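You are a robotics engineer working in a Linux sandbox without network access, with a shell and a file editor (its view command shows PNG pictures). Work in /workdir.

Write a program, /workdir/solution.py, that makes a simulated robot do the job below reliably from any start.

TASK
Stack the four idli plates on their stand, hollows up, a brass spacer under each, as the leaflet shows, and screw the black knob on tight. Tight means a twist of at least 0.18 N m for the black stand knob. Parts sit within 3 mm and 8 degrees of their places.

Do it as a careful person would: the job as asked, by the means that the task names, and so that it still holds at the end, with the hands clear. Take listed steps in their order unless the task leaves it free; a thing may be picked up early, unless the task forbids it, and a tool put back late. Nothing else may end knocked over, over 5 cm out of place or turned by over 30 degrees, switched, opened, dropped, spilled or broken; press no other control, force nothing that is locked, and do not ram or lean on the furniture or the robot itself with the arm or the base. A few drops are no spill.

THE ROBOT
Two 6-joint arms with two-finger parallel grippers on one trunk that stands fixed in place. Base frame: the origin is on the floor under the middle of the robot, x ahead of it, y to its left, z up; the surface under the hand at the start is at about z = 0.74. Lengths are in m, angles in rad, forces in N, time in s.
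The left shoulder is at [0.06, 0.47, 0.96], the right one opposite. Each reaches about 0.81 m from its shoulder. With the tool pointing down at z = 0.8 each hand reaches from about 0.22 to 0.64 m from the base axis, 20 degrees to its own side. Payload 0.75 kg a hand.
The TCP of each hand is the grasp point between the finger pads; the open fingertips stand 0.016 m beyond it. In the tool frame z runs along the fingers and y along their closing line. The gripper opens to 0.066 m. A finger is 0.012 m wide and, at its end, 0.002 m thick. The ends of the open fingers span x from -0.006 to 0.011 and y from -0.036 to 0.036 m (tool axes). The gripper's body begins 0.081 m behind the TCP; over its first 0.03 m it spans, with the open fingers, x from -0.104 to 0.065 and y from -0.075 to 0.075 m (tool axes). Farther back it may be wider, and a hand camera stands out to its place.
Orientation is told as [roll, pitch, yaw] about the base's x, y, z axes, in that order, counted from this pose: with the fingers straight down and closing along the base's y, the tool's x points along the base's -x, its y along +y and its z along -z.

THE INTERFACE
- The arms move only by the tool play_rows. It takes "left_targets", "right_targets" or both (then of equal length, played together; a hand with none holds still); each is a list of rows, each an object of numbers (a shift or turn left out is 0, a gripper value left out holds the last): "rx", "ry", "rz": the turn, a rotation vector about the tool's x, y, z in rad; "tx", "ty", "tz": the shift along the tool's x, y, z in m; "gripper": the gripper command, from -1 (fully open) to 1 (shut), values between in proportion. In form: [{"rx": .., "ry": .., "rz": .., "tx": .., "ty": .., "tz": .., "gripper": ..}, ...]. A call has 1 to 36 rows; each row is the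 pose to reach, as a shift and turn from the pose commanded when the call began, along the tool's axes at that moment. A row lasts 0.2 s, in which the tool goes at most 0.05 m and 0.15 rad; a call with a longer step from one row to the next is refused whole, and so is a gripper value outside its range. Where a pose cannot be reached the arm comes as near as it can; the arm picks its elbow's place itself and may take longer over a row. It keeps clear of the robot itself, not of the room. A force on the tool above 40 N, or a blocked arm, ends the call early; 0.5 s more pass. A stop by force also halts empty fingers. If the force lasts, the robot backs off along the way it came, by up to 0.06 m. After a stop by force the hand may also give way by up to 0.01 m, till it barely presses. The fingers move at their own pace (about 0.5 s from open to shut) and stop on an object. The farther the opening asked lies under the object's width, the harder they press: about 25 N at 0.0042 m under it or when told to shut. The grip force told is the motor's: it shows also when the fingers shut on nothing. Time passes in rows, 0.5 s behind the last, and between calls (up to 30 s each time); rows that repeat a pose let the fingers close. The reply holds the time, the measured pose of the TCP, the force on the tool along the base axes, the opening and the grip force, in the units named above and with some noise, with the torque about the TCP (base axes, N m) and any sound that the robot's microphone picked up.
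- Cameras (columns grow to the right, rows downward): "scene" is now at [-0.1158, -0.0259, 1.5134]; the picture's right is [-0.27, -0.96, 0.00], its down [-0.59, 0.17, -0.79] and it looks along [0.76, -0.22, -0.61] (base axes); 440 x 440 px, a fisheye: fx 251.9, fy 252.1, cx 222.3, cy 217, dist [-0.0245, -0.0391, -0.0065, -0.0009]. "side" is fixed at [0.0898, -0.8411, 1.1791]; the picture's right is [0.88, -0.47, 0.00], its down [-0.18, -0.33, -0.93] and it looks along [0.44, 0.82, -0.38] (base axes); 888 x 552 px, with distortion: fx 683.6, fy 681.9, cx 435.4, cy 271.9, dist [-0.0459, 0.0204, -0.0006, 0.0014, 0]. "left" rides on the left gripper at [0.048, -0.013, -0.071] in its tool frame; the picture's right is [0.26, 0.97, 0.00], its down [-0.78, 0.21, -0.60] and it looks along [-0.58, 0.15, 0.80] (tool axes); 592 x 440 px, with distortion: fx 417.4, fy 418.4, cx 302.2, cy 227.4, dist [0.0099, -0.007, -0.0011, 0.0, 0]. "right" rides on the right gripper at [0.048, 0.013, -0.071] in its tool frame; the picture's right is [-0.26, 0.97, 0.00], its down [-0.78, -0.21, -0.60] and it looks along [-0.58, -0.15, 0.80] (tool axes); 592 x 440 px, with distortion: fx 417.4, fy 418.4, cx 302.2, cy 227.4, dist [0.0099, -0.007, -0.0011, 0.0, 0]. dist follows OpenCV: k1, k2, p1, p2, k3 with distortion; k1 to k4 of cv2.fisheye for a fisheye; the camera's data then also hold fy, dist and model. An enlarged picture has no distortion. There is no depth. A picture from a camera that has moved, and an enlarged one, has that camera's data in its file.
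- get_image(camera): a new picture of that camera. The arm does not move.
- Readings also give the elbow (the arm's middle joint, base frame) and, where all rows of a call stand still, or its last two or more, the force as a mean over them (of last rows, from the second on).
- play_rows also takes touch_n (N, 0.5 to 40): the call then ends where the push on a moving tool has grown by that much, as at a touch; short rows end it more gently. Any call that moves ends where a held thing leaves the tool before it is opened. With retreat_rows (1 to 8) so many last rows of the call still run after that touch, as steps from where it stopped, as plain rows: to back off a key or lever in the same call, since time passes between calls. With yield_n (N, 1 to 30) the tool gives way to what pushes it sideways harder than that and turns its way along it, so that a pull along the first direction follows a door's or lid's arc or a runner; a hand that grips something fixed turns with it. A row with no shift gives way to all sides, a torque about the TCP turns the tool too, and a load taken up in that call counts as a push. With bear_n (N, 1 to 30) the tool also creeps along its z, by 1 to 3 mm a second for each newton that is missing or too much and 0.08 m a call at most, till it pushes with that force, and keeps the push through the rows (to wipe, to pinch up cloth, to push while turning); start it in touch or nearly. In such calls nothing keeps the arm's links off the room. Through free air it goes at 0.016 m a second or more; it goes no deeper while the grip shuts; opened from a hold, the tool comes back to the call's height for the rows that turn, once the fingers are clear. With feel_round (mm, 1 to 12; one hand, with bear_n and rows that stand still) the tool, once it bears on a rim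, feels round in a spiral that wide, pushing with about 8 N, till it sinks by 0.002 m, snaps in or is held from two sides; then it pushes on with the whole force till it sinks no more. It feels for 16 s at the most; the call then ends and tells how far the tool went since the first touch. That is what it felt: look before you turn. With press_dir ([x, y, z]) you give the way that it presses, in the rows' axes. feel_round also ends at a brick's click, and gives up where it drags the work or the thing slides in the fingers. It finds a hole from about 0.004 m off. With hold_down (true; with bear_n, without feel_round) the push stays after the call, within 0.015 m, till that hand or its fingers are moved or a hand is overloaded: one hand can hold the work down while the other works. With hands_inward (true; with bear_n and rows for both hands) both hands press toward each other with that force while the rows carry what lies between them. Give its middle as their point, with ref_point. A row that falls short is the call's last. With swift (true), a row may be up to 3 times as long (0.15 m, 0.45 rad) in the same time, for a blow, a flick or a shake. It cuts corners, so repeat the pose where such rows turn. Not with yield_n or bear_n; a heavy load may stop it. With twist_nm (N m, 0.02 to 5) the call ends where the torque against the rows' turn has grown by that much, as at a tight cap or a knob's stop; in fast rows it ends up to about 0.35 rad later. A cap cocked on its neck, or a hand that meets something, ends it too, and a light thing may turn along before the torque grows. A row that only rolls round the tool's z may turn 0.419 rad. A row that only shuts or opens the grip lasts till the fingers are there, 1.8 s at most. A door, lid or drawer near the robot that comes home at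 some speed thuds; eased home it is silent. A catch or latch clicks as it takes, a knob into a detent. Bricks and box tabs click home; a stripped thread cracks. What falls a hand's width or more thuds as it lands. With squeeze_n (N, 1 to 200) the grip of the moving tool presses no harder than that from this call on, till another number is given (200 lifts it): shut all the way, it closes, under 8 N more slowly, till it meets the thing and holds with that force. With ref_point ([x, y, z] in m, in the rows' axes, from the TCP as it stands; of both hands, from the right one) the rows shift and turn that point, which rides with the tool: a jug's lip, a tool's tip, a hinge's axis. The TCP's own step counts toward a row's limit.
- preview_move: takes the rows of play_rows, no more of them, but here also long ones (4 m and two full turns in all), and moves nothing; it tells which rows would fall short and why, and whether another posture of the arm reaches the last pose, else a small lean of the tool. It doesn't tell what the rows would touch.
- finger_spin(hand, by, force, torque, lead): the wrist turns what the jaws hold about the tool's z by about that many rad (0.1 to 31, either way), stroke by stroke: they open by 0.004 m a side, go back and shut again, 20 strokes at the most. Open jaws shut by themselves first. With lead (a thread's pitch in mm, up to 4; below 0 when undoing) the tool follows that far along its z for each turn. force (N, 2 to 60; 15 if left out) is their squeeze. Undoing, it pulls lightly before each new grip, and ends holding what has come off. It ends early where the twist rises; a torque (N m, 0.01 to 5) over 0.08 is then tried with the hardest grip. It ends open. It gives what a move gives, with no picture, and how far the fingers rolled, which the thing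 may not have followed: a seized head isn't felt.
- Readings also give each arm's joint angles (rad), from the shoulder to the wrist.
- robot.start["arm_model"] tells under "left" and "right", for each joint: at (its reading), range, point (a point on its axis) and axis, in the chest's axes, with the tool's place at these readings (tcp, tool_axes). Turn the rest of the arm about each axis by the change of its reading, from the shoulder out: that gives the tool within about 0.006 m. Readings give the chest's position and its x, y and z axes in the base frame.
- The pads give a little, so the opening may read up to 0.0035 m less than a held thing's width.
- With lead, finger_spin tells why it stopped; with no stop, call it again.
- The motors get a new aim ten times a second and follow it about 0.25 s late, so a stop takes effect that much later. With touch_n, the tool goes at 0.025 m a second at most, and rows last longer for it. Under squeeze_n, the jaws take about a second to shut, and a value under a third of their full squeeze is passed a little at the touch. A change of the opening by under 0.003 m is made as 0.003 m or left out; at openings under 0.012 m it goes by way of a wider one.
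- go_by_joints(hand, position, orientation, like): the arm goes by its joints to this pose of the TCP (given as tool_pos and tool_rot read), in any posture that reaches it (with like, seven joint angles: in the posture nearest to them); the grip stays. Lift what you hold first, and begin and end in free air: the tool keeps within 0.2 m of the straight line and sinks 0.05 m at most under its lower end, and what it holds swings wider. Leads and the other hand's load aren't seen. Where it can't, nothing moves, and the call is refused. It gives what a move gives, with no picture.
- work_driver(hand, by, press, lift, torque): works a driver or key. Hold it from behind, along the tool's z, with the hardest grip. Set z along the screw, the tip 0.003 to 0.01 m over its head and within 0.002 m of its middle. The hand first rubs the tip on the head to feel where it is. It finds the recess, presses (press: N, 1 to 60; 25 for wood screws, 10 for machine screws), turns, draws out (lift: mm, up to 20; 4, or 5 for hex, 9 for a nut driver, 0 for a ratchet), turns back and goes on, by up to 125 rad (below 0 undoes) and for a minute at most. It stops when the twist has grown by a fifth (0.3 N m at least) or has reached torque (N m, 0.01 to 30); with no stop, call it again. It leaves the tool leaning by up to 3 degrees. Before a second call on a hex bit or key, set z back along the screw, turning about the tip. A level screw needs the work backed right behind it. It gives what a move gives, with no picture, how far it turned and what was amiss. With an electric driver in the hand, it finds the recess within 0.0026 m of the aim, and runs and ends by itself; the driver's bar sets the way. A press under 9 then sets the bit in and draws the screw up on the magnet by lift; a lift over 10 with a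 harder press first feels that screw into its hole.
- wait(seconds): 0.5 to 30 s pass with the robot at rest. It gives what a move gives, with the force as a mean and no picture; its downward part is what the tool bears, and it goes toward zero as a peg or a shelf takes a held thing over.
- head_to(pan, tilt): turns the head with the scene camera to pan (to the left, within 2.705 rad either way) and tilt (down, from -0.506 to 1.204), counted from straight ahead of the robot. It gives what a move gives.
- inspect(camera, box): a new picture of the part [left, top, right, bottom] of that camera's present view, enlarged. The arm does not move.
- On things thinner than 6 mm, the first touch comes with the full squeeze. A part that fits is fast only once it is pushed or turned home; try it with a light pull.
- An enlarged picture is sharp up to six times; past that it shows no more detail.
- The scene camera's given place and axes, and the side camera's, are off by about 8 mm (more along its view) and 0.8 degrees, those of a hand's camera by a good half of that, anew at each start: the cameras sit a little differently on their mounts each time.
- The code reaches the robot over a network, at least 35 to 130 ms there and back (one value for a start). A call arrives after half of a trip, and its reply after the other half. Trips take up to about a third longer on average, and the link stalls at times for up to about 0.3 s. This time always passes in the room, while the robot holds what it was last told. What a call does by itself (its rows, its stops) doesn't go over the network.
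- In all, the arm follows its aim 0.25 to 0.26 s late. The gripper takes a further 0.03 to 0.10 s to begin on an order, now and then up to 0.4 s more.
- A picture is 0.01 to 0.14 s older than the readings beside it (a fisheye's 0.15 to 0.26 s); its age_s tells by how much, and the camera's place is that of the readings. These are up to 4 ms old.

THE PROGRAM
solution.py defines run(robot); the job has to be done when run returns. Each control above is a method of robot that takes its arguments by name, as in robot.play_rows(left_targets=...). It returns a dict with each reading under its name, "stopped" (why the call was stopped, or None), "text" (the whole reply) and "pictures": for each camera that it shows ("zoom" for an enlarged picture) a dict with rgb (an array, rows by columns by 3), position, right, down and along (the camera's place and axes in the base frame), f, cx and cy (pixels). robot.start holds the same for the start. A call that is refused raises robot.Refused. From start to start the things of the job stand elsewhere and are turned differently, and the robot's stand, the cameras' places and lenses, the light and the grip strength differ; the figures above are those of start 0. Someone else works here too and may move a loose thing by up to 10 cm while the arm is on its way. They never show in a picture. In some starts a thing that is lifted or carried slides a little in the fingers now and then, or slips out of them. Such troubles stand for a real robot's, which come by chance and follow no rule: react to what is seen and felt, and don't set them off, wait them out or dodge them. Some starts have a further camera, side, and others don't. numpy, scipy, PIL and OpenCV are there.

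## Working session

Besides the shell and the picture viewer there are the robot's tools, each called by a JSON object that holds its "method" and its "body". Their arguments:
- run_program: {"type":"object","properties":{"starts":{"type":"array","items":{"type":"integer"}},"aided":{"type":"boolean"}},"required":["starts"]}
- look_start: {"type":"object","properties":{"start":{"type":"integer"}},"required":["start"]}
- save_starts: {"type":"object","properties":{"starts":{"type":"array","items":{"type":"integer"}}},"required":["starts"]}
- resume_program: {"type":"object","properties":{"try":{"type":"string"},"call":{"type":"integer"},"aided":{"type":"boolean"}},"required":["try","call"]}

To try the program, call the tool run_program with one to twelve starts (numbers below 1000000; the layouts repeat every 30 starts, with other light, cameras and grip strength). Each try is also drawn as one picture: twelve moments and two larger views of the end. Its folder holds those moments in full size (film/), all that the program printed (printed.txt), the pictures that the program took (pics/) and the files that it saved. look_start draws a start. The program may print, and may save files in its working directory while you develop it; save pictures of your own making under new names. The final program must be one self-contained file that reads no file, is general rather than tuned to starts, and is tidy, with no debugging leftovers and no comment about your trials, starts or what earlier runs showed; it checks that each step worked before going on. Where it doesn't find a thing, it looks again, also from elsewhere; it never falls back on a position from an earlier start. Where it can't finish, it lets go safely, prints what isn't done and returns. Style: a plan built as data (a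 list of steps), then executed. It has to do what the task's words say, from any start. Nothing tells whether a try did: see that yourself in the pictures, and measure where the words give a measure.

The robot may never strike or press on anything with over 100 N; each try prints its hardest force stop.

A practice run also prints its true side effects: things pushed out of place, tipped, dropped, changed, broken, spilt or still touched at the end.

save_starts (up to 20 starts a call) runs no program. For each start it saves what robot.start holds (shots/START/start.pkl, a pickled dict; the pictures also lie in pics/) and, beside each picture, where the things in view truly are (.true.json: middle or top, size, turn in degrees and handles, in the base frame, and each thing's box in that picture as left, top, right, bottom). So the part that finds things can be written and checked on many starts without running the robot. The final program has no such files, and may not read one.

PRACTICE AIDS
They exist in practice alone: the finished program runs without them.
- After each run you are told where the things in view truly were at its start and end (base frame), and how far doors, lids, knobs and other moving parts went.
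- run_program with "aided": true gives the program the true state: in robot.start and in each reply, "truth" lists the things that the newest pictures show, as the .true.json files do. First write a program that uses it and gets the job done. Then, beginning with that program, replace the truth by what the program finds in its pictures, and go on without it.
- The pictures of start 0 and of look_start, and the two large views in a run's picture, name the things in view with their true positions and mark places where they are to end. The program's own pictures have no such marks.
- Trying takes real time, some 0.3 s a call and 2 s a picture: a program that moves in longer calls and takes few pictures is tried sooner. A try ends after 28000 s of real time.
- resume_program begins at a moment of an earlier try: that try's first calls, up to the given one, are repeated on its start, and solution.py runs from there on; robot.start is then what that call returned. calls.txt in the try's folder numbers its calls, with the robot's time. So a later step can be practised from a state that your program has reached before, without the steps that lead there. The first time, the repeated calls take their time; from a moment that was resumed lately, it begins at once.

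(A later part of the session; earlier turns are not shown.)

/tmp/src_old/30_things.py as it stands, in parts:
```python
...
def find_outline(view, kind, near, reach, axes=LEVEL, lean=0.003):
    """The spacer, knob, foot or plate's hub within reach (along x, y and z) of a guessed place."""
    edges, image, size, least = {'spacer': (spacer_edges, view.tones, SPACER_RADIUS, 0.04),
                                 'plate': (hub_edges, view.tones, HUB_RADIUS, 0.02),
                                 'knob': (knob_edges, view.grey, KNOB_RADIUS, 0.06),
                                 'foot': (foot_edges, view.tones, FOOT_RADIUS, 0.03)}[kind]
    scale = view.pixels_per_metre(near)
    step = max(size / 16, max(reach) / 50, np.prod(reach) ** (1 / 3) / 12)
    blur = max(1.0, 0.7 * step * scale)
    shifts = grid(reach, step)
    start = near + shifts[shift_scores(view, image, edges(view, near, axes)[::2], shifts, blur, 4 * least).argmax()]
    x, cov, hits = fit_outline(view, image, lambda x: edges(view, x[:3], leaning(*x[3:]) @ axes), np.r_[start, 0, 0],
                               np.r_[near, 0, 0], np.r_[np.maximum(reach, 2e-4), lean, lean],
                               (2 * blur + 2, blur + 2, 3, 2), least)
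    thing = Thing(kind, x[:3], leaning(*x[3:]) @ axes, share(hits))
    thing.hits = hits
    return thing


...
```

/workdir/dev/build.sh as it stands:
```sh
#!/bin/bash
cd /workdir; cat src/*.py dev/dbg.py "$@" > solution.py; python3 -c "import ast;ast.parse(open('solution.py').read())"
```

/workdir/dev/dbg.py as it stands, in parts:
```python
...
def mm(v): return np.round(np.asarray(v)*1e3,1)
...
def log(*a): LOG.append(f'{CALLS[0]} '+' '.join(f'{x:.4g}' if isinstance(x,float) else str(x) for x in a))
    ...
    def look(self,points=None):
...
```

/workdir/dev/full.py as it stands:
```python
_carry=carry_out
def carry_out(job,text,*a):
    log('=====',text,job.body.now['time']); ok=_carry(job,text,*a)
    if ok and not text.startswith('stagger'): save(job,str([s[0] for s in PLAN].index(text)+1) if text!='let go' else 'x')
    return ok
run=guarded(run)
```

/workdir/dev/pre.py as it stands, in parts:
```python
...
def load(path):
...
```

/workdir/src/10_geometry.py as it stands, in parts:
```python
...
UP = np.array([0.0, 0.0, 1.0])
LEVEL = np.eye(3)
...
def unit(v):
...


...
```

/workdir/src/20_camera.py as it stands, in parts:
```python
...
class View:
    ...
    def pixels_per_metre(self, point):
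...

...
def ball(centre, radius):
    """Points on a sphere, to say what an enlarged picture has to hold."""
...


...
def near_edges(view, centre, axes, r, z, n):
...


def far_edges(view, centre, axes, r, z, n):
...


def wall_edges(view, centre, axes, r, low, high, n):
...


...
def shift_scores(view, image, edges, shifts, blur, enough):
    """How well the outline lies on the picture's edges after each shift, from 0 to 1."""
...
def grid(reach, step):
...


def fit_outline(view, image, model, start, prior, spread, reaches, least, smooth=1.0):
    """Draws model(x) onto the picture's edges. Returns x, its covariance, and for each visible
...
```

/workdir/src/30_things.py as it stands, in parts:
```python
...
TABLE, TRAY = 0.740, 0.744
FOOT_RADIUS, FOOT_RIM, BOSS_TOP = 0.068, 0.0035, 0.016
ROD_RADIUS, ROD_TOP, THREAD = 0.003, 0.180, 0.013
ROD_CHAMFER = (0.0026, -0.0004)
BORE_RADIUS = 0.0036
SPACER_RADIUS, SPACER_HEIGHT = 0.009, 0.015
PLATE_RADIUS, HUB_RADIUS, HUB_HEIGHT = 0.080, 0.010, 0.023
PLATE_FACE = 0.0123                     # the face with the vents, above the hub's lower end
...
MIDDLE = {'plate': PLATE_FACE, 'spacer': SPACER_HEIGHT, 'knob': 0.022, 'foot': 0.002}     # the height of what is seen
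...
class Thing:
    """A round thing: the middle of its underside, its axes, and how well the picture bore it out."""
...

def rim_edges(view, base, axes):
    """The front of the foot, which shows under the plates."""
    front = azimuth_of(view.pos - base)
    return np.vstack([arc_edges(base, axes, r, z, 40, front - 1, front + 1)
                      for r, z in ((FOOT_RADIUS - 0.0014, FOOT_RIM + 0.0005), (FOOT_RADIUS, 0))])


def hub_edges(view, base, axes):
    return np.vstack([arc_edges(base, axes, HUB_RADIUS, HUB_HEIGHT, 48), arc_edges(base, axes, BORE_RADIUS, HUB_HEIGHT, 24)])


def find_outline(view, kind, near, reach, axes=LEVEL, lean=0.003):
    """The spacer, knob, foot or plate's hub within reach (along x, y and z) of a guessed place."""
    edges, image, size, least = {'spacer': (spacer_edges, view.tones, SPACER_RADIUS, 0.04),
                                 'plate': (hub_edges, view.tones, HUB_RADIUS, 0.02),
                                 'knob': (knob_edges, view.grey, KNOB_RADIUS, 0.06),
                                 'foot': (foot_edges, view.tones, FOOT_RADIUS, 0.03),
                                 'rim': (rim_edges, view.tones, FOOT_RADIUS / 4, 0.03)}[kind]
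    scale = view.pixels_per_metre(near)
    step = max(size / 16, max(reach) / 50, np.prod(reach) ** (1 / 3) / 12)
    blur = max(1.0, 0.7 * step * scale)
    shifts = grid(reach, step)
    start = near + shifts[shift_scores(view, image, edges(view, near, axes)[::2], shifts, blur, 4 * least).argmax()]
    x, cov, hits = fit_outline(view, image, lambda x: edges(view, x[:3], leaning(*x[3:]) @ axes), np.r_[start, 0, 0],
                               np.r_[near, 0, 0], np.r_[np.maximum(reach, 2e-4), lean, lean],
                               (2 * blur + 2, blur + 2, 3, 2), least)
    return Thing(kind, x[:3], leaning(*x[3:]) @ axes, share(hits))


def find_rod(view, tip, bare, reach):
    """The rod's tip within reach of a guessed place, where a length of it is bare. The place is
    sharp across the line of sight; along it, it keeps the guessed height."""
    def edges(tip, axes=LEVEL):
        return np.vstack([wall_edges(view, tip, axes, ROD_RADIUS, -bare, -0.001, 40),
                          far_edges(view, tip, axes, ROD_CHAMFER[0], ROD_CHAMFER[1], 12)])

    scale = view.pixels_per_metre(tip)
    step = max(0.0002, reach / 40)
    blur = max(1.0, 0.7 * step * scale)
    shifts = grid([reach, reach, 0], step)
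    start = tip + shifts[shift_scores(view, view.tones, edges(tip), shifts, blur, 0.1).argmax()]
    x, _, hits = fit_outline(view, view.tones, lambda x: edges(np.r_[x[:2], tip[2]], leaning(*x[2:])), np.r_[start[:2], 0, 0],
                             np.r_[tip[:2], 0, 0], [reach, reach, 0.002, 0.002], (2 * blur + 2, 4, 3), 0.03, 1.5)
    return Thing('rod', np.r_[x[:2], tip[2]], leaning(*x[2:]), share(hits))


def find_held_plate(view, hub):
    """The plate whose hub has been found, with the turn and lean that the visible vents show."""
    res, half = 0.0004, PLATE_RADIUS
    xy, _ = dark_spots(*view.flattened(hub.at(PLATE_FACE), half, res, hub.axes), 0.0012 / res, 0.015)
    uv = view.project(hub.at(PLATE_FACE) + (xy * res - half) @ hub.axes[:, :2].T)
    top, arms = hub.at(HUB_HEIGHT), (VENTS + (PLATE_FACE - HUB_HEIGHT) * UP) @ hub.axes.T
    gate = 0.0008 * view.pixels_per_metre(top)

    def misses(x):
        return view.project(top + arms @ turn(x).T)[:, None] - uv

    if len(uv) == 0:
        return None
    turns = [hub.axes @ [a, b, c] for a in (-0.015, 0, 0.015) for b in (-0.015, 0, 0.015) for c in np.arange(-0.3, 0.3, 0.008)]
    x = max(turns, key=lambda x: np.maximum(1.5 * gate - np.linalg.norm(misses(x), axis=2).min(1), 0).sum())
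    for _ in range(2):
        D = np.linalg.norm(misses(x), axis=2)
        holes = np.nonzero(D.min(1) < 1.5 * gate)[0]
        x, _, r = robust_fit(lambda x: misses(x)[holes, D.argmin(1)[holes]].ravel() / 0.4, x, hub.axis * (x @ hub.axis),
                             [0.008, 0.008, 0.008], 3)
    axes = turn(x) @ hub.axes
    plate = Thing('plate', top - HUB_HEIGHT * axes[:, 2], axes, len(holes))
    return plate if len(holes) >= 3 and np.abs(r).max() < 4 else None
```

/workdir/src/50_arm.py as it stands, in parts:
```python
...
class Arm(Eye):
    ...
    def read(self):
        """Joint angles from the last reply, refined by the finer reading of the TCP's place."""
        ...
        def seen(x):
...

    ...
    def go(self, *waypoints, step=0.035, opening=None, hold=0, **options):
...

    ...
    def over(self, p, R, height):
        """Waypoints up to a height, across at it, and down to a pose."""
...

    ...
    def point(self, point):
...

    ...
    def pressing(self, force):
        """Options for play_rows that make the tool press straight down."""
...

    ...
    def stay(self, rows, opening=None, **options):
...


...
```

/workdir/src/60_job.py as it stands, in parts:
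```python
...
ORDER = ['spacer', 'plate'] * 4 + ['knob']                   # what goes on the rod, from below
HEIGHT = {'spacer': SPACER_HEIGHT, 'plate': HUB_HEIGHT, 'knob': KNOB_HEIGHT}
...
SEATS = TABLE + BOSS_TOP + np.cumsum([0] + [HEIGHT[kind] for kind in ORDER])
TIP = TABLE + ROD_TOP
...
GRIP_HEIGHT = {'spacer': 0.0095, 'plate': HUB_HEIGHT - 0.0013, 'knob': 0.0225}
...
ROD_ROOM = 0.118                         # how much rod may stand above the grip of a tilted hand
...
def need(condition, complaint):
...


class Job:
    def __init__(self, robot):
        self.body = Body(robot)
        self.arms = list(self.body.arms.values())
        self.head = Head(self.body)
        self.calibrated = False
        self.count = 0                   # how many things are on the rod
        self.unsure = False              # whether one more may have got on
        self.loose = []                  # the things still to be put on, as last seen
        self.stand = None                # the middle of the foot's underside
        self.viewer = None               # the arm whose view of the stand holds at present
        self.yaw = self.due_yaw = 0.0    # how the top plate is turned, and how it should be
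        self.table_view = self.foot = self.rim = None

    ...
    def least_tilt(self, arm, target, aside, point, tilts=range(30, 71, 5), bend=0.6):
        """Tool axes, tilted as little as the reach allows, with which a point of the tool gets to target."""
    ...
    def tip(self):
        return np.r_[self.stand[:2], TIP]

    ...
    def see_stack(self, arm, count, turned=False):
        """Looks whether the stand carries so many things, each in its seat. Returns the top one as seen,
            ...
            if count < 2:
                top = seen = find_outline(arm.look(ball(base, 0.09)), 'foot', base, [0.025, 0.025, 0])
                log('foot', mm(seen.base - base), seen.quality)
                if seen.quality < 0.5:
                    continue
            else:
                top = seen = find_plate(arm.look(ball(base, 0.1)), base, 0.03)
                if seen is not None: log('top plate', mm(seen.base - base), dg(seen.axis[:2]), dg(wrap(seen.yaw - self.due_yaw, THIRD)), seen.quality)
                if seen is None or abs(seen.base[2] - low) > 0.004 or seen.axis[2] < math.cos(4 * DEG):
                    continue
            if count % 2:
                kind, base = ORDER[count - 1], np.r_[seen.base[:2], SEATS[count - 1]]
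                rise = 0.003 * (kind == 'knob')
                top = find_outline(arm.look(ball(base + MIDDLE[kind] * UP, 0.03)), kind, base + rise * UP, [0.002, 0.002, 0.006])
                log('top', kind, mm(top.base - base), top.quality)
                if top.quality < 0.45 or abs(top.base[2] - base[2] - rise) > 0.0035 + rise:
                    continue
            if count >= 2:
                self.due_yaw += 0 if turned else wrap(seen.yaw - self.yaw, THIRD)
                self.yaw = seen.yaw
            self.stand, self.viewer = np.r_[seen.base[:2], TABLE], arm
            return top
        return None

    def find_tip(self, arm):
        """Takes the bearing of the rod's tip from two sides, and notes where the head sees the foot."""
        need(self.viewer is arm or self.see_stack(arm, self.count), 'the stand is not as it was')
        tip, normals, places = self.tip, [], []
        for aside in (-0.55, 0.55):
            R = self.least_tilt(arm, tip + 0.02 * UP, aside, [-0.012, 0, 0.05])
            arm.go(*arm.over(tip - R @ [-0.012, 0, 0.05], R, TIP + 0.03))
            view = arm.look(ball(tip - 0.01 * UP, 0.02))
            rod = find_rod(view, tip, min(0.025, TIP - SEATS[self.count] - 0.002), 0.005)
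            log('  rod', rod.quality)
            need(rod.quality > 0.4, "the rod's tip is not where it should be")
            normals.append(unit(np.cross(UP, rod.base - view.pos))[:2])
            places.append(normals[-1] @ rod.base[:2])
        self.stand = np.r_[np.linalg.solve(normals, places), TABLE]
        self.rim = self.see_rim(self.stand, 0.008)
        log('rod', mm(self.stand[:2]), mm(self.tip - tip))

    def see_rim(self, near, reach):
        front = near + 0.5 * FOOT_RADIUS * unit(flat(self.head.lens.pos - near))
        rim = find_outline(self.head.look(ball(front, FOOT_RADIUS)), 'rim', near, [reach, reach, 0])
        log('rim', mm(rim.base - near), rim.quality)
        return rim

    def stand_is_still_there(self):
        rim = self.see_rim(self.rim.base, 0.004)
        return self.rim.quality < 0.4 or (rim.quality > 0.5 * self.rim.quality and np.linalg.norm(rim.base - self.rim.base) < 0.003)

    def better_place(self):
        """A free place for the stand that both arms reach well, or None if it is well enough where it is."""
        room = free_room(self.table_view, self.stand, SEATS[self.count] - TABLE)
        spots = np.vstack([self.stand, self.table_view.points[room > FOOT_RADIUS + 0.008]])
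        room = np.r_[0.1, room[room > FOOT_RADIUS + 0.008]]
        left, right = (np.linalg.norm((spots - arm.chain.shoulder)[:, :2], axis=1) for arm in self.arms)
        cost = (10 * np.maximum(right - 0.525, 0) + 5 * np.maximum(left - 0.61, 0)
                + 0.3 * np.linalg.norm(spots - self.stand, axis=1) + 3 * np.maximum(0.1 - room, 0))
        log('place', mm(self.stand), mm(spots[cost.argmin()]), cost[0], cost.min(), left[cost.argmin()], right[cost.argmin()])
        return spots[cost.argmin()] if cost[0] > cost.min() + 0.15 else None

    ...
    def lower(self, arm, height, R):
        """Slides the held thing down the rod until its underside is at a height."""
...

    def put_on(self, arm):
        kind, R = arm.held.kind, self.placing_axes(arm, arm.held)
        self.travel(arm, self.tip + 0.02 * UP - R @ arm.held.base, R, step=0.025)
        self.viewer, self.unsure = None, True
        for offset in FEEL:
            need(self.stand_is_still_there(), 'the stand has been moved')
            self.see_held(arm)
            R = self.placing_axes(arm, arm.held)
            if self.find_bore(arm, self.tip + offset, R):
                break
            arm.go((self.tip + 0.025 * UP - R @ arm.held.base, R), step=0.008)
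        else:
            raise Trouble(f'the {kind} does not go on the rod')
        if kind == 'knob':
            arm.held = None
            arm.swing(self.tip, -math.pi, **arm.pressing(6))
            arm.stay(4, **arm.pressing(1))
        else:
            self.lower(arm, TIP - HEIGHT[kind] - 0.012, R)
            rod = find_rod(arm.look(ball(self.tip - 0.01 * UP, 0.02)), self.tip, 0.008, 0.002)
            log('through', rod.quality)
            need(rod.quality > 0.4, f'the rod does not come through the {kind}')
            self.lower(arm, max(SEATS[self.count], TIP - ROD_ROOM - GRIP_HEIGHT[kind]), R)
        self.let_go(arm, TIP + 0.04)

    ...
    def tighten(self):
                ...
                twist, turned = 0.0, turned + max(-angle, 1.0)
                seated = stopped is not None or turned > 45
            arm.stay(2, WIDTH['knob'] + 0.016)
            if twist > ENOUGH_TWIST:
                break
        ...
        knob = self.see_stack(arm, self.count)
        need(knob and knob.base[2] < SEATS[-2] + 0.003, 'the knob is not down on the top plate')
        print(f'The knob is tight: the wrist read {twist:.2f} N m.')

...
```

```bash
cd /workdir && cp -r src /tmp/src_016 && python3 - <<'E'
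import re
def sub(path, old, new, n=1):
    s=open(path).read(); assert s.count(old)>=1, old; assert n!=1 or s.count(old)==1, old; open(path,'w').write(s.replace(old,new))
T='src/30_things.py'; J='src/60_job.py'
sub(T,'''ROD_RADIUS, ROD_TOP, THREAD = 0.003, 0.180, 0.013
ROD_CHAMFER = (0.0026, -0.0004)
''','''ROD_RADIUS, ROD_TOP = 0.003, 0.180
TIP_RADIUS, CHAMFER = 0.002, 0.002
''')
s=open(T).read()
a=s.index('def rim_edges'); b=s.index('def hub_edges')
s=s[:a]+s[b:]
s=s.replace("""                                 'foot': (foot_edges, view.tones, FOOT_RADIUS, 0.03),
                                 'rim': (rim_edges, view.tones, FOOT_RADIUS / 4, 0.03)}[kind]""","""                                 'foot': (foot_edges, view.tones, FOOT_RADIUS, 0.03)}[kind]""")
a=s.index('def find_rod'); b=s.index('def find_held_plate')
s=s[:a]+'''def find_rod(view, tip, bare, reach):
    """The rod's tip within reach of a guessed place, where a length of it is bare. The place is
    sharp across the line of sight only."""
    def edges(tip):
        return np.vstack([wall_edges(view, tip, LEVEL, ROD_RADIUS, -bare, -CHAMFER, 24),
                          far_edges(view, tip, LEVEL, TIP_RADIUS, 0, 16)])

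    step = 0.0002
    blur = max(1.0, step * view.pixels_per_metre(tip))
    ways = np.array([unit(np.cross(UP, tip - view.pos)), UP])
    shifts = grid([reach, reach, 0], step)[:, :2]
    scores = shift_scores(view, view.tones, edges(tip), shifts @ ways, blur, 0.1)
    x, _, _ = fit_outline(view, view.tones, lambda x: edges(tip + x @ ways), shifts[scores.argmax()], np.zeros(2),
                          [reach, reach], (1.5 * blur,), 0.03, blur)
    return Thing('rod', tip + x @ ways, quality=scores.max())


'''+s[b:]
open(T,'w').write(s)

sub(J,'''        self.viewer = None               # the arm whose view of the stand holds at present
''','''        self.viewer = None               # the arm whose view of the stand holds at present
        self.rise = 0.0                  # how much higher than it is that arm sees the rod's tip
''')
sub(J,"self.table_view = self.foot = self.rim = None","self.table_view = self.foot = None")
sub(J,"return np.r_[self.stand[:2], TIP]","return np.r_[self.stand[:2], TIP + self.rise]")
sub(J,"abs(seen.base[2] - low) > 0.004","abs(seen.base[2] - low) > 0.007")
sub(J,'''                kind, base = ORDER[count - 1], np.r_[seen.base[:2], SEATS[count - 1]]
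                rise = 0.003 * (kind == 'knob')
                top = find_outline(arm.look(ball(base + MIDDLE[kind] * UP, 0.03)), kind, base + rise * UP, [0.002, 0.002, 0.006])
                log('top', kind, mm(top.base - base), top.quality)
                if top.quality < 0.45 or abs(top.base[2] - base[2] - rise) > 0.0035 + rise:
                    continue
''','''                kind, base = ORDER[count - 1], seen.base + (SEATS[count - 1] - low) * UP
                play = 0.004 * (kind == 'knob')
                reach = [0.002, 0.002, 0.004 + play] if count > 1 else [0.007, 0.007, 0.004]
                top = find_outline(arm.look(ball(base + MIDDLE[kind] * UP, 0.03)), kind, base + play * UP, reach)
                top.gap = top.base[2] - base[2]
                log('top', kind, mm(top.base - base), top.quality)
                if top.quality < 0.45 or abs(top.gap - play) > 0.005 + play:
                    continue
''')
s=open(J).read()
a=s.index('    def find_tip'); b=s.index('    def better_place')
s=s[:a]+'''    def find_tip(self, arm):
        """Takes the bearing of the rod's tip from two sides."""
        need(self.viewer is arm or self.see_stack(arm, self.count), 'the stand is not as it was')
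        guess, eyes, across = np.r_[self.stand[:2], TIP], [], []
        for aside in (-0.55, 0.55):
            R = self.least_tilt(arm, guess + 0.02 * UP, aside, [-0.012, 0, 0.05])
            arm.go(*arm.over(guess - R @ [-0.012, 0, 0.05], R, TIP + 0.03))
            view = arm.look(ball(guess - 0.008 * UP, 0.024))
            rod = find_rod(view, guess, min(0.025, TIP - SEATS[self.count] - 0.002), 0.012)
            log('  rod', rod.quality)
            need(rod.quality > 0.36, "the rod's tip is not where it should be")
            sight = unit(rod.base - view.pos)
            eyes.append(view.pos)
            across.append(np.eye(3) - np.outer(sight, sight))
        tip = np.linalg.solve(sum(across), sum(A @ eye for A, eye in zip(across, eyes)))
        miss = np.linalg.norm(across[0] @ (tip - eyes[0]))
        log('rod', mm(tip[:2]), mm(tip - guess), mm(miss))
        need(miss < 0.001 and abs(tip[2] - TIP) < 0.008, "the two views of the rod's tip do not agree")
        self.stand, self.rise = np.r_[tip[:2], TABLE], tip[2] - TIP

    def stand_is_still_there(self):
        """Whether the head sees the rims of the foot and the plates about as well here as anywhere near."""
        view = self.head.look(ball(self.stand + 0.03 * UP, 0.16))
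        rims = [(FOOT_RADIUS, FOOT_RIM)] + [(PLATE_RADIUS, z - TABLE + PLATE_FACE) for z in SEATS[1:self.count:2]]
        edges = np.vstack([near_edges(view, self.stand, LEVEL, r, z, 30) for r, z in rims])
        shifts = grid([0.11, 0.11, 0], 0.002)
        scores = shift_scores(view, view.tones, edges, shifts, 0.0014 * view.pixels_per_metre(self.stand), 0.12)
        here = scores[np.linalg.norm(shifts, axis=1) < 0.009].max()
        log('still', here, scores.max(), mm(shifts[scores.argmax()][:2]))
        return here > 0.8 * scores.max()

'''+s[b:]
open(J,'w').write(s)
sub(J,'''        if kind == 'knob':
            arm.held = None
''','''        if kind == 'knob':
            arm.stay(4, **arm.pressing(4))
            log('knob depth', mm(self.tip - arm.point(arm.held.base)))
            need(arm.point(arm.held.base)[2] > self.tip[2] - 0.013, 'the knob has gone past the rod')
            arm.held = None
''')
sub(J,'''            self.lower(arm, TIP - HEIGHT[kind] - 0.012, R)
            rod = find_rod(arm.look(ball(self.tip - 0.01 * UP, 0.02)), self.tip, 0.008, 0.002)
            log('through', rod.quality)
            need(rod.quality > 0.4, f'the rod does not come through the {kind}')
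            self.lower(arm, max(SEATS[self.count], TIP - ROD_ROOM - GRIP_HEIGHT[kind]), R)
''','''            self.lower(arm, self.tip[2] - HEIGHT[kind] - 0.013, R)
            rod = find_rod(arm.look(ball(self.tip - 0.01 * UP, 0.02)), self.tip, 0.009, 0.003)
            log('through', rod.quality)
            need(rod.quality > 0.36, f'the rod does not come through the {kind}')
            self.lower(arm, self.rise + max(SEATS[self.count] - 0.001, TIP - ROD_ROOM - GRIP_HEIGHT[kind]), R)
''')
sub(J,"need(knob and knob.base[2] < SEATS[-2] + 0.003,","need(knob and knob.gap < 0.0038,")
E
grep -n "THREAD\|ROD_CHAMFER\|\.rim" src/*.py; dev/build.sh dev/full.py
```

```text
(no output)
```

{"method": "run_program", "body": {"starts": [6,3,4,5,7,8], "aided": true}}

```text
start 6: the program ran to its end; ended at 636 s after 555 calls; force stops 0; side effects: none; picture: runs/017_start6/film.png
truly, at the start (base frame, m): idli stand foot middle [0.519, 0.027, 0.83], turned 1.0 degrees; brass spacer middle [0.43, 0.244, 0.751], turned -89.0 degrees; idli plate middle [0.467, 0.382, 0.755], turned -89.0 degrees; brass spacer middle [0.445, -0.175, 0.751], turned -14.0 degrees; idli plate middle [0.476, -0.313, 0.755], turned -60.0 degrees; brass spacer middle [0.49, 0.245, 0.751], turned -89.0 degrees; idli plate middle [0.642, 0.313, 0.755], turned -39.0 degrees; brass spacer middle [0.494, -0.166, 0.751], turned 77.0 degrees; idli plate middle [0.644, -0.227, 0.755], turned -10.0 degrees; black stand knob middle [0.621, -0.357, 0.758], turned -85.0 degrees; orange drying tray middle [0.559, -0.264, 0.746], turned -85.0 degrees
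truly, at the end (base frame, m): idli stand foot middle [0.421, -0.062, 0.83], turned -126.0 degrees; idli plate middle [0.42, -0.061, 0.858], turned 49.0 degrees; brass spacer middle [0.421, -0.062, 0.763], turned -160.0 degrees; idli plate middle [0.42, -0.061, 0.782], turned 170.0 degrees; idli plate middle [0.42, -0.062, 0.896], turned 111.0 degrees; brass spacer middle [0.42, -0.062, 0.801], turned -65.0 degrees; idli plate middle [0.42, -0.062, 0.82], turned -130.0 degrees; black stand knob middle [0.421, -0.062, 0.922], turned -112.0 degrees; green drying tray middle [0.553, 0.341, 0.746], turned -89.0 degrees; orange drying tray middle [0.559, -0.264, 0.746], turned -85.0 degrees
The knob is tight: the wrist read 0.42 N m.
Done.

start 3: the program ran to its end; ended at 810 s after 816 calls; force stops 0; side effects: none; picture: runs/017_start3/film.png
truly, at the start (base frame, m): idli stand foot middle [0.425, 0.085, 0.83], turned 127.0 degrees; brass spacer middle [0.31, 0.305, 0.751], turned -89.0 degrees; idli plate middle [0.347, 0.442, 0.755], turned -89.0 degrees; brass spacer middle [0.295, -0.125, 0.751], turned -90.0 degrees; idli plate middle [0.334, -0.262, 0.755], turned -65.0 degrees; brass spacer middle [0.37, 0.306, 0.751], turned -89.0 degrees; idli plate middle [0.543, 0.433, 0.755], turned 107.0 degrees; brass spacer middle [0.344, -0.115, 0.751], turned 61.0 degrees; idli plate middle [0.508, -0.19, 0.755], turned -15.0 degrees; black stand knob middle [0.49, -0.375, 0.754], turned -170.0 degrees; green drying tray middle [0.433, 0.402, 0.746], turned -89.0 degrees; orange drying tray middle [0.42, -0.22, 0.746], turned -90.0 degrees; idli stand leaflet middle [0.73, 0.08, 0.873], turned -90.0 degrees
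truly, at the end (base frame, m): idli stand foot middle [0.3, -0.024, 0.83], turned 126.0 degrees; brass spacer middle [0.3, -0.024, 0.839], turned -70.0 degrees; idli plate middle [0.3, -0.024, 0.858], turned -111.0 degrees; brass spacer middle [0.3, -0.024, 0.763], turned -47.0 degrees; idli plate middle [0.299, -0.024, 0.782], turned 9.0 degrees; brass spacer middle [0.3, -0.024, 0.877], turned -83.0 degrees; idli plate middle [0.3, -0.024, 0.896], turned 69.0 degrees; brass spacer middle [0.3, -0.025, 0.801], turned 40.0 degrees; idli plate middle [0.3, -0.025, 0.82], turned 70.0 degrees; black stand knob middle [0.476, -0.371, 0.754], turned -98.0 degrees; green drying tray middle [0.433, 0.402, 0.746], turned -89.0 degrees; orange drying tray middle [0.421, -0.221, 0.746], turned -86.0 degrees; yellow napkin middle [0.611, -0.509, 0.746], its own corners [[0.537, -0.508, 0.741], [0.434, -0.604, 0.742], [0.621, -0.447, 0.742], [0.805, -0.443, 0.749]], 54% lying open
Trouble in the step "set the knob on the rod": the two views of the rod's tip do not agree
Trouble in the step "set the knob on the rod": the two views of the rod's tip do not agree
Trouble in the step "set the knob on the rod": the knob does not go on the rod
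Trouble in the step "set the knob on the rod": the knob does not go on the rod
Trouble in the step "set the knob on the rod": no loose knob is to be seen
Not done: set the knob on the rod; screw the knob tight; take the hands clear

start 4: the program ran to its end; ended at 122 s after 170 calls; force stops 0; side effects: none; picture: runs/017_start4/film.png
truly, at the start (base frame, m): idli stand foot middle [0.52, -0.128, 0.83], turned 126.0 degrees; brass spacer middle [0.381, 0.08, 0.751], turned -89.0 degrees; idli plate middle [0.417, 0.218, 0.755], turned -89.0 degrees; brass spacer middle [0.392, -0.312, 0.751], turned -92.0 degrees; idli plate middle [0.426, -0.45, 0.755], turned -67.0 degrees; brass spacer middle [0.441, 0.082, 0.751], turned -89.0 degrees; idli plate middle [0.593, 0.149, 0.755], turned -39.0 degrees; brass spacer middle [0.452, -0.314, 0.751], turned -92.0 degrees; idli plate middle [0.602, -0.384, 0.755], turned -17.0 degrees; black stand knob middle [0.565, -0.511, 0.758], turned -92.0 degrees; orange drying tray middle [0.513, -0.411, 0.746], turned -92.0 degrees; green drying tray middle [0.504, 0.178, 0.746], turned -89.0 degrees
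truly, at the end (base frame, m): idli stand foot middle [0.384, -0.046, 0.83], turned 126.0 degrees; brass spacer middle [0.381, 0.08, 0.751], turned -89.0 degrees; idli plate middle [0.417, 0.218, 0.755], turned -89.0 degrees; brass spacer middle [0.392, -0.312, 0.751], turned -92.0 degrees; idli plate middle [0.426, -0.45, 0.755], turned -67.0 degrees; brass spacer middle [0.441, 0.082, 0.751], turned -89.0 degrees; idli plate middle [0.593, 0.149, 0.755], turned -39.0 degrees; brass spacer middle [0.452, -0.314, 0.751], turned -92.0 degrees; idli plate middle [0.602, -0.384, 0.755], turned -17.0 degrees; black stand knob middle [0.565, -0.511, 0.758], turned -92.0 degrees; orange drying tray middle [0.513, -0.411, 0.746], turned -92.0 degrees; green drying tray middle [0.504, 0.178, 0.746], turned -89.0 degrees
Trouble in the step "put spacer 1 on the rod": the two views of the rod's tip do not agree
Trouble in the step "put spacer 1 on the rod": the two views of the rod's tip do not agree
Trouble in the step "put spacer 1 on the rod": the two views of the rod's tip do not agree
Trouble in the step "put spacer 1 on the rod": the two views of the rod's tip do not agree
Trouble in the step "put spacer 1 on the rod": the two views of the rod's tip do not agree
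Not done: put spacer 1 on the rod; put plate 1 on the rod; stagger plate 1; put spacer 2 on the rod; put plate 2 on the rod; stagger plate 2; put spacer 3 on the rod; put plate 3 on the rod; stagger plate 3; put spacer 4 on the rod; put plate 4 on the rod; stagger plate 4; set the knob on the rod; screw the knob tight; take the hands clear

start 5: the program ran to its end; ended at 537 s after 533 calls; force stops 0; side effects: none; picture: runs/017_start5/film.png
truly, at the start (base frame, m): idli stand foot middle [0.498, -0.015, 0.83], turned 161.0 degrees; brass spacer middle [0.295, 0.178, 0.751], turned -88.0 degrees; idli plate middle [0.328, 0.316, 0.755], turned -88.0 degrees; brass spacer middle [0.285, -0.228, 0.751], turned -91.0 degrees; idli plate middle [0.322, -0.366, 0.755], turned -66.0 degrees; brass spacer middle [0.355, 0.18, 0.751], turned -88.0 degrees; idli plate middle [0.577, 0.31, 0.756], turned 20.0 degrees; brass spacer middle [0.345, -0.229, 0.751], turned -91.0 degrees; idli plate middle [0.497, -0.296, 0.755], turned -16.0 degrees; black stand knob middle [0.463, -0.423, 0.758], turned -91.0 degrees; orange drying tray middle [0.409, -0.325, 0.746], turned -91.0 degrees; green drying tray middle [0.416, 0.278, 0.746], turned -88.0 degrees; idli stand leaflet middle [0.731, -0.027, 0.873], turned -93.0 degrees
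truly, at the end (base frame, m): idli stand foot middle [0.379, -0.048, 0.83], turned 162.0 degrees; brass spacer middle [0.379, -0.049, 0.839], turned -39.0 degrees; idli plate middle [0.379, -0.049, 0.858], turned 139.0 degrees; brass spacer middle [0.379, -0.048, 0.763], turned -34.0 degrees; idli plate middle [0.379, -0.048, 0.782], turned 19.0 degrees; brass spacer middle [0.38, -0.049, 0.877], turned -61.0 degrees; idli plate middle [0.38, -0.049, 0.896], turned -41.0 degrees; brass spacer middle [0.38, -0.048, 0.801], turned -38.0 degrees; idli plate middle [0.38, -0.048, 0.82], turned -41.0 degrees; black stand knob middle [0.463, -0.423, 0.758], turned -91.0 degrees; orange drying tray middle [0.409, -0.325, 0.746], turned -91.0 degrees; green drying tray middle [0.414, 0.278, 0.746], turned -87.0 degrees; yellow napkin middle [0.611, -0.61, 0.746], its own corners [[0.536, -0.608, 0.741], [0.434, -0.704, 0.742], [0.621, -0.548, 0.742], [0.805, -0.543, 0.749]], 54% lying open
Trouble in the step "put plate 3 on the rod": stopped in row 4 (left hand): the held thing left the tool; the commanded pose is now the measured one
Trouble in the step "set the knob on the rod": the two views of the rod's tip do not agree
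Trouble in the step "set the knob on the rod": the two views of the rod's tip do not agree
Trouble in the step "set the knob on the rod": the two views of the rod's tip do not agree
Trouble in the step "set the knob on the rod": the two views of the rod's tip do not agree
Trouble in the step "set the knob on the rod": the two views of the rod's tip do not agree
Not done: set the knob on the rod; screw the knob tight; take the hands clear

start 7: the program ran to its end; ended at 590 s after 588 calls; force stops 0; side effects: none; picture: runs/017_start7/film.png
truly, at the start (base frame, m): idli stand foot middle [0.569, -0.094, 0.83], turned 173.0 degrees; brass spacer middle [0.325, 0.152, 0.751], turned -90.0 degrees; idli plate middle [0.365, 0.289, 0.755], turned -90.0 degrees; brass spacer middle [0.34, -0.265, 0.751], turned -89.0 degrees; idli plate middle [0.381, -0.402, 0.755], turned -64.0 degrees; brass spacer middle [0.385, 0.152, 0.751], turned -90.0 degrees; idli plate middle [0.538, 0.216, 0.755], turned -40.0 degrees; brass spacer middle [0.4, -0.265, 0.751], turned -89.0 degrees; idli plate middle [0.554, -0.327, 0.755], turned -14.0 degrees; black stand knob middle [0.523, -0.456, 0.758], turned -89.0 degrees; orange drying tray middle [0.467, -0.359, 0.746], turned -89.0 degrees; green drying tray middle [0.45, 0.246, 0.746], turned -90.0 degrees
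truly, at the end (base frame, m): idli stand foot middle [0.399, -0.061, 0.83], turned 171.0 degrees; brass spacer middle [0.398, -0.061, 0.839], turned -50.0 degrees; idli plate middle [0.399, -0.061, 0.858], turned -94.0 degrees; brass spacer middle [0.399, -0.061, 0.763], turned -17.0 degrees; idli plate middle [0.399, -0.061, 0.782], turned 27.0 degrees; brass spacer middle [0.399, -0.061, 0.877], turned -73.0 degrees; idli plate middle [0.399, -0.061, 0.896], turned -33.0 degrees; brass spacer middle [0.399, -0.06, 0.801], turned -17.0 degrees; idli plate middle [0.399, -0.06, 0.82], turned -33.0 degrees; black stand knob middle [0.522, -0.455, 0.758], turned -90.0 degrees; orange drying tray middle [0.467, -0.359, 0.746], turned -89.0 degrees; green drying tray middle [0.45, 0.246, 0.746], turned -90.0 degrees
Trouble in the step "put spacer 2 on the rod": stopped in row 4 (right hand): the held thing left the tool; the commanded pose is now the measured one
Trouble in the step "set the knob on the rod": the stand has been moved
Trouble in the step "set the knob on the rod": the two views of the rod's tip do not agree
Trouble in the step "set the knob on the rod": the two views of the rod's tip do not agree
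Trouble in the step "set the knob on the rod": the two views of the rod's tip do not agree
Trouble in the step "set the knob on the rod": the two views of the rod's tip do not agree
Not done: set the knob on the rod; screw the knob tight; take the hands clear

start 8: the program ran to its end; ended at 105 s after 155 calls; force stops 0; side effects: none; picture: runs/017_start8/film.png
truly, at the start (base frame, m): idli stand foot middle [0.465, -0.01, 0.83], turned 145.0 degrees; brass spacer middle [0.288, 0.204, 0.751], turned -93.0 degrees; idli plate middle [0.334, 0.339, 0.755], turned -93.0 degrees; brass spacer middle [0.295, -0.225, 0.751], turned -90.0 degrees; idli plate middle [0.334, -0.362, 0.755], turned -65.0 degrees; brass spacer middle [0.348, 0.201, 0.751], turned -93.0 degrees; idli plate middle [0.525, 0.234, 0.756], turned 4.0 degrees; brass spacer middle [0.355, -0.225, 0.751], turned -90.0 degrees; idli plate middle [0.508, -0.29, 0.755], turned -15.0 degrees; black stand knob middle [0.475, -0.418, 0.758], turned -90.0 degrees; green drying tray middle [0.418, 0.292, 0.746], turned -93.0 degrees; orange drying tray middle [0.42, -0.32, 0.746], turned -90.0 degrees; idli stand leaflet middle [0.729, 0.041, 0.873], turned -89.0 degrees
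truly, at the end (base frame, m): idli stand foot middle [0.465, -0.01, 0.83], turned 145.0 degrees; brass spacer middle [0.288, 0.204, 0.751], turned -93.0 degrees; idli plate middle [0.334, 0.339, 0.755], turned -93.0 degrees; brass spacer middle [0.295, -0.225, 0.751], turned -90.0 degrees; idli plate middle [0.334, -0.362, 0.755], turned -65.0 degrees; brass spacer middle [0.348, 0.201, 0.751], turned -93.0 degrees; idli plate middle [0.525, 0.234, 0.756], turned 4.0 degrees; brass spacer middle [0.355, -0.225, 0.751], turned -90.0 degrees; idli plate middle [0.508, -0.29, 0.755], turned -15.0 degrees; black stand knob middle [0.475, -0.418, 0.758], turned -90.0 degrees; orange drying tray middle [0.42, -0.32, 0.746], turned -90.0 degrees; green drying tray middle [0.418, 0.292, 0.746], turned -93.0 degrees; yellow napkin middle [0.611, -0.61, 0.746], its own corners [[0.536, -0.608, 0.741], [0.434, -0.704, 0.742], [0.621, -0.548, 0.742], [0.805, -0.543, 0.749]], 54% lying open
Trouble in the step "bring the stand within reach": the two views of the rod's tip do not agree
Trouble in the step "bring the stand within reach": the two views of the rod's tip do not agree
Trouble in the step "bring the stand within reach": the two views of the rod's tip do not agree
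Trouble in the step "bring the stand within reach": the two views of the rod's tip do not agree
Trouble in the step "bring the stand within reach": the two views of the rod's tip do not agree
Not done: bring the stand within reach; put spacer 1 on the rod; put plate 1 on the rod; stagger plate 1; put spacer 2 on the rod; put plate 2 on the rod; stagger plate 2; put spacer 3 on the rod; put plate 3 on the rod; stagger plate 3; put spacer 4 on the rod; put plate 4 on the rod; stagger plate 4; set the knob on the rod; screw the knob tight; take the hands clear
```

```bash
cd /workdir; for s in 3 4 5 6 7 8; do echo == $s; grep -B2 -h "^[0-9]* rod \[" runs/017_start$s/log.txt | grep -v "^--" | paste - - - | cut -c1-150; grep learn runs/017_start$s/log.txt; done; for d in shots/*/; do python3 - "$d" <<'E'
import sys,json,glob
for f in glob.glob(sys.argv[1]+'pics/*scene.true.json'):
    t=json.load(open(f)); t=t if isinstance(t,list) else t.get('things',t)
    print(sys.argv[1],[ (x.get('middle'),x.get('size')) for x in t if 'knob' in x['name']])
E
done
```

```text
== 3
56   rod 0.5839	58   rod 0.6464	58 rod [423.5  86.2] [-3.6  2.3  1.7] 0.3
74   rod 0.7671	76   rod 0.6878	76 rod [303.7  -7.7] [-1.6 -0.2  0.4] 0.2
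108   rod 0.7689	110   rod 0.6842	110 rod [302.2 -10.2] [-2.  -0.4  0.8] 0.3
146   rod 0.7625	148   rod 0.651	148 rod [302.2 -11. ] [-1.2 -0.1  0.4] 0.6
186   rod 0.7613	188   rod 0.6394	188 rod [300.8 -13.2] [-1.2  0.1  0.7] 0.4
236   rod 0.7027	238   rod 0.7151	238 rod [300.3 -12.2] [-0.9  0.8  1.6] 0.3
268   rod 0.7041	270   rod 0.7085	270 rod [300.1 -12. ] [-1.   0.9  2.1] 0.1
309   rod 0.6637	311   rod 0.7365	311 rod [300.5 -12.3] [-0.9  0.3  1.7] 0.2
344   rod 0.6252	346   rod 0.7352	346 rod [300.3 -11.8] [-1.5  0.4  1.8] 0.4
382   rod 0.5835	384   rod 0.4133	384 rod [300.7 -14.2] [-2.1  0.7 -1. ] 1.4
398   rod 0.6083	400   rod 0.4095	400 rod [300.4 -14.3] [-2.3  1.1 -0.9] 1.5
414   rod 0.5974	416   rod 0.4108	416 rod [301.4 -14. ] [-1.3  0.8 -3.1] 0
566   rod 0.5997	568   rod 0.4087	568 rod [301.1 -17.5] [-2.3 -0.2 -2.3] 0
32 learn left 0.319 [-0.    0.01 -0.13 -3.19 -0.02 -2.04] 5 5
32 learn right 0.3431 [-0.   -0.16  0.23  1.71  0.46  2.62] 5 5
== 4
56   rod 0.6747	58   rod 0.5747	58 rod [ 516.  -128.6] [-2.  -1.8  2.8] 1
71   rod 0.7771	73   rod 0.5864	73 rod [380.1 -49.2] [-2.9 -6.6 -0.8] 4.8
95   rod 0.7727	97   rod 0.5852	97 rod [379.8 -49.1] [-3.1 -6.2 -1.3] 5
119   rod 0.7662	121   rod 0.5729	121 rod [380.3 -49.1] [-3.  -6.6 -0.5] 4.5
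143   rod 0.7618	145   rod 0.5963	145 rod [380.  -48.9] [-2.4 -5.6 -0.6] 5.2
167   rod 0.7699	169   rod 0.608	169 rod [379.6 -49.3] [-2.3 -5.4 -1.1] 5.5
32 learn left 0.3271 [ 0.    0.03 -0.04  0.27  1.25  1.49] 5 5
32 learn right 0.2799 [ 0.    0.06 -0.1  -4.    0.72  3.96] 5 5
== 5
56   rod 0.7193	58   rod 0.6782	58 rod [500.7 -12.9] [0.4 0.  0.2] 0.1
74   rod 0.6953	76   rod 0.5837	76 rod [380.  -47.2] [-0.1  0.4  0.1] 0.1
111   rod 0.7024	113   rod 0.5922	113 rod [379.8 -47.1] [-0.2  0.3  0.1] 0.4
151   rod 0.6907	153   rod 0.6123	153 rod [380.3 -46.7] [-0.5 -0.   0.3] 0.1
190   rod 0.6841	192   rod 0.5918	192 rod [380.6 -46.6] [ 0.2 -0.1  0. ] 0.1
240   rod 0.7182	242   rod 0.7449	242 rod [380.  -47.2] [-1.3 -0.9 -1.5] 0
282   rod 0.7245	284   rod 0.7268	284 rod [380.4 -47.3] [-1.3 -0.5 -1.3] 0.2
313   rod 0.7179	315   rod 0.7287	315 rod [380.6 -47.6] [-1.  -0.8 -1.8] 0.2
384   rod 0.5728	386   rod 0.7495	386 rod [380.6 -47.6] [-0.9  0.2 -1.7] 0.2
431   rod 0.5742	433   rod 0.7611	433 rod [380.4 -47.3] [-1.3  0.9 -1.5] 0.1
466   rod 0.6328	468   rod 0.3867	468 rod [383.2 -47.5] [ 1.5  0.5 -2.3] 1.5
482   rod 0.6082	484   rod 0.395	484 rod [383.4 -47.1] [ 1.6  1.  -2.3] 1.5
498   rod 0.6322	500   rod 0.3903	500 rod [383.5 -46.8] [ 1.7  1.1 -2.7] 1.3
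514   rod 0.6305	516   rod 0.3875	516 rod [383.2 -47.1] [ 1.1  0.9 -2.3] 1.2
530   rod 0.6176	532   rod 0.3867	532 rod [383.1 -47.3] [ 1.2  0.9 -2.2] 1.4
32 learn left 0.3012 [-0.    0.14 -0.13  1.94  0.35 -3.56] 5 5
32 learn right 0.1356 [-0.   -0.    0.04 -0.99 -1.52 -1.78] 5 5
== 6
56   rod 0.677	58   rod 0.7492	58 rod [523.2  24.9] [-2.   0.2  0.5] 0
74   rod 0.7791	76   rod 0.7402	76 rod [432.9 -60.7] [-2.4 -3.8  1.1] 0.2
109   rod 0.7694	111   rod 0.7426	111 rod [432.7 -61. ] [-2.  -3.3  1.1] 0.2
153   rod 0.7745	155   rod 0.7401	155 rod [432.9 -61.1] [ 0.7 -0.5  1.1] 0
199   rod 0.7724	201   rod 0.7447	201 rod [433.1 -60.6] [0.6 0.2 0.9] 0.1
248   rod 0.7232	250   rod 0.7349	250 rod [432.7 -62.7] [-1.1 -0.6 -0.1] 0.3
290   rod 0.7362	292   rod 0.7182	292 rod [432.7 -62.5] [-1.  -0.3  0.2] 0.5
328   rod 0.6716	330   rod 0.6282	330 rod [433.  -62.8] [-0.8  0.6  0.2] 0.3
370   rod 0.7024	372   rod 0.6107	372 rod [432.7 -62.6] [-0.7  1.   0.2] 0.3
429   rod 0.6972	431   rod 0.404	431 rod [433.  -60.9] [-0.1  0.3  0.8] 0.1
32 learn left 0.4105 [ 0.    0.09 -0.24 -0.63 -1.5  -3.63] 5 5
32 learn right 0.4687 [ 0.   -0.24  0.31  2.47 -0.75  4.1 ] 5 5
== 7
56   rod 0.715	58   rod 0.7395	58 rod [568.1 -87.4] [ 0.4  2.6 -2.1] 0.1
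71   rod 0.7832	73   rod 0.6485	73 rod [381.7 -48. ] [ 0.   2.8 -2.4] 0.2
113   rod 0.7831	115   rod 0.6366	115 rod [382.2 -47.4] [ 0.1  3.1 -2.5] 0.1
157   rod 0.779	159   rod 0.6687	159 rod [383.  -46.5] [-0.5  1.6 -2.4] 0
193   rod 0.7815	195   rod 0.6628	195 rod [383.2 -46.4] [-0.7  1.8 -2.8] 0
244   rod 0.7788	246   rod 0.6569	246 rod [384.1 -45.1] [ 0.1  2.1 -2.6] 0.1
287   rod 0.6701	289   rod 0.7854	289 rod [383.8 -48.9] [-0.5 -1.2 -0.9] 0.2
335   rod 0.7091	337   rod 0.7828	337 rod [384.3 -48.9] [-0.4 -0.6 -1.2] 0.1
381   rod 0.6172	383   rod 0.6288	383 rod [383.9 -48.7] [-0.6  1.  -1.1] 0.1
421   rod 0.5981	423   rod 0.6481	423 rod [383.8 -48.7] [-0.4  0.8 -1.2] 0.3
471   rod 0.623	473   rod 0.3884	473 rod [386.8 -43.7] [ 0.5  2.2 -6.6] 0.3
537   rod 0.6148	539   rod 0.4004	539 rod [391.5 -58.3] [-7.1 -1.7 -3.8] 3.3
553   rod 0.6052	555   rod 0.4119	555 rod [391.6 -58.2] [-6.6 -1.4 -4.4] 3.5
569   rod 0.6155	571   rod 0.4077	571 rod [392.  -58.2] [-6.4 -0.8 -4.4] 3.6
585   rod 0.6282	587   rod 0.4002	587 rod [391.8 -58.2] [-6.7 -1.5 -4.5] 3.4
32 learn left 0.2307 [ 0.   -0.28  0.32  2.28  1.31  0.41] 5 5
32 learn right 0.3683 [ 0.    0.13 -0.31  3.12  0.08  1.85] 5 5
== 8
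56   rod 0.7975	58   rod 0.4802	58 rod [468.1  -9.8] [-0.2 -3.9 -3.6] 4.6
80   rod 0.8061	82   rod 0.4873	82 rod [467.8  -9.9] [-1.8 -4.8 -2.9] 4.3
104   rod 0.801	106   rod 0.501	106 rod [468.1  -9.6] [-0.8 -4.1 -3.1] 4.4
128   rod 0.8028	130   rod 0.4901	130 rod [468.5  -9.8] [-0.1 -4.  -3.5] 4.3
152   rod 0.7939	154   rod 0.5166	154 rod [467.8 -10.1] [-1.5 -4.7 -2.8] 4.2
32 learn left 0.3232 [-0.    0.34 -0.26 -4.03 -0.24  1.08] 5 5
32 learn right 0.3335 [-0.    0.15 -0.1  -0.94 -1.38 -1.06] 5 5
shots/0/ [(None, [0.032, 0.032, 0.029])]
shots/1/ [(None, [0.032, 0.032, 0.029])]
shots/10/ [(None, [0.032, 0.032, 0.029])]
shots/11/ [(None, [0.032, 0.032, 0.029])]
shots/12/ [(None, [0.032, 0.032, 0.029])]
shots/13/ [(None, [0.032, 0.032, 0.029])]
shots/14/ [(None, [0.032, 0.032, 0.029])]
shots/15/ [(None, [0.032, 0.032, 0.029])]
shots/16/ [(None, [0.032, 0.032, 0.029])]
shots/17/ [(None, [0.032, 0.032, 0.029])]
shots/18/ [(None, [0.032, 0.032, 0.029])]
shots/19/ [(None, [0.032, 0.032, 0.029])]
shots/2/ [(None, [0.032, 0.032, 0.029])]
shots/3/ [(None, [0.032, 0.032, 0.029])]
shots/4/ [(None, [0.032, 0.032, 0.029])]
shots/5/ [(None, [0.032, 0.032, 0.029])]
shots/6/ [(None, [0.032, 0.032, 0.029])]
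shots/7/ [(None, [0.032, 0.032, 0.029])]
shots/8/ [(None, [0.032, 0.032, 0.029])]
shots/9/ [(None, [0.032, 0.032, 0.029])]
```

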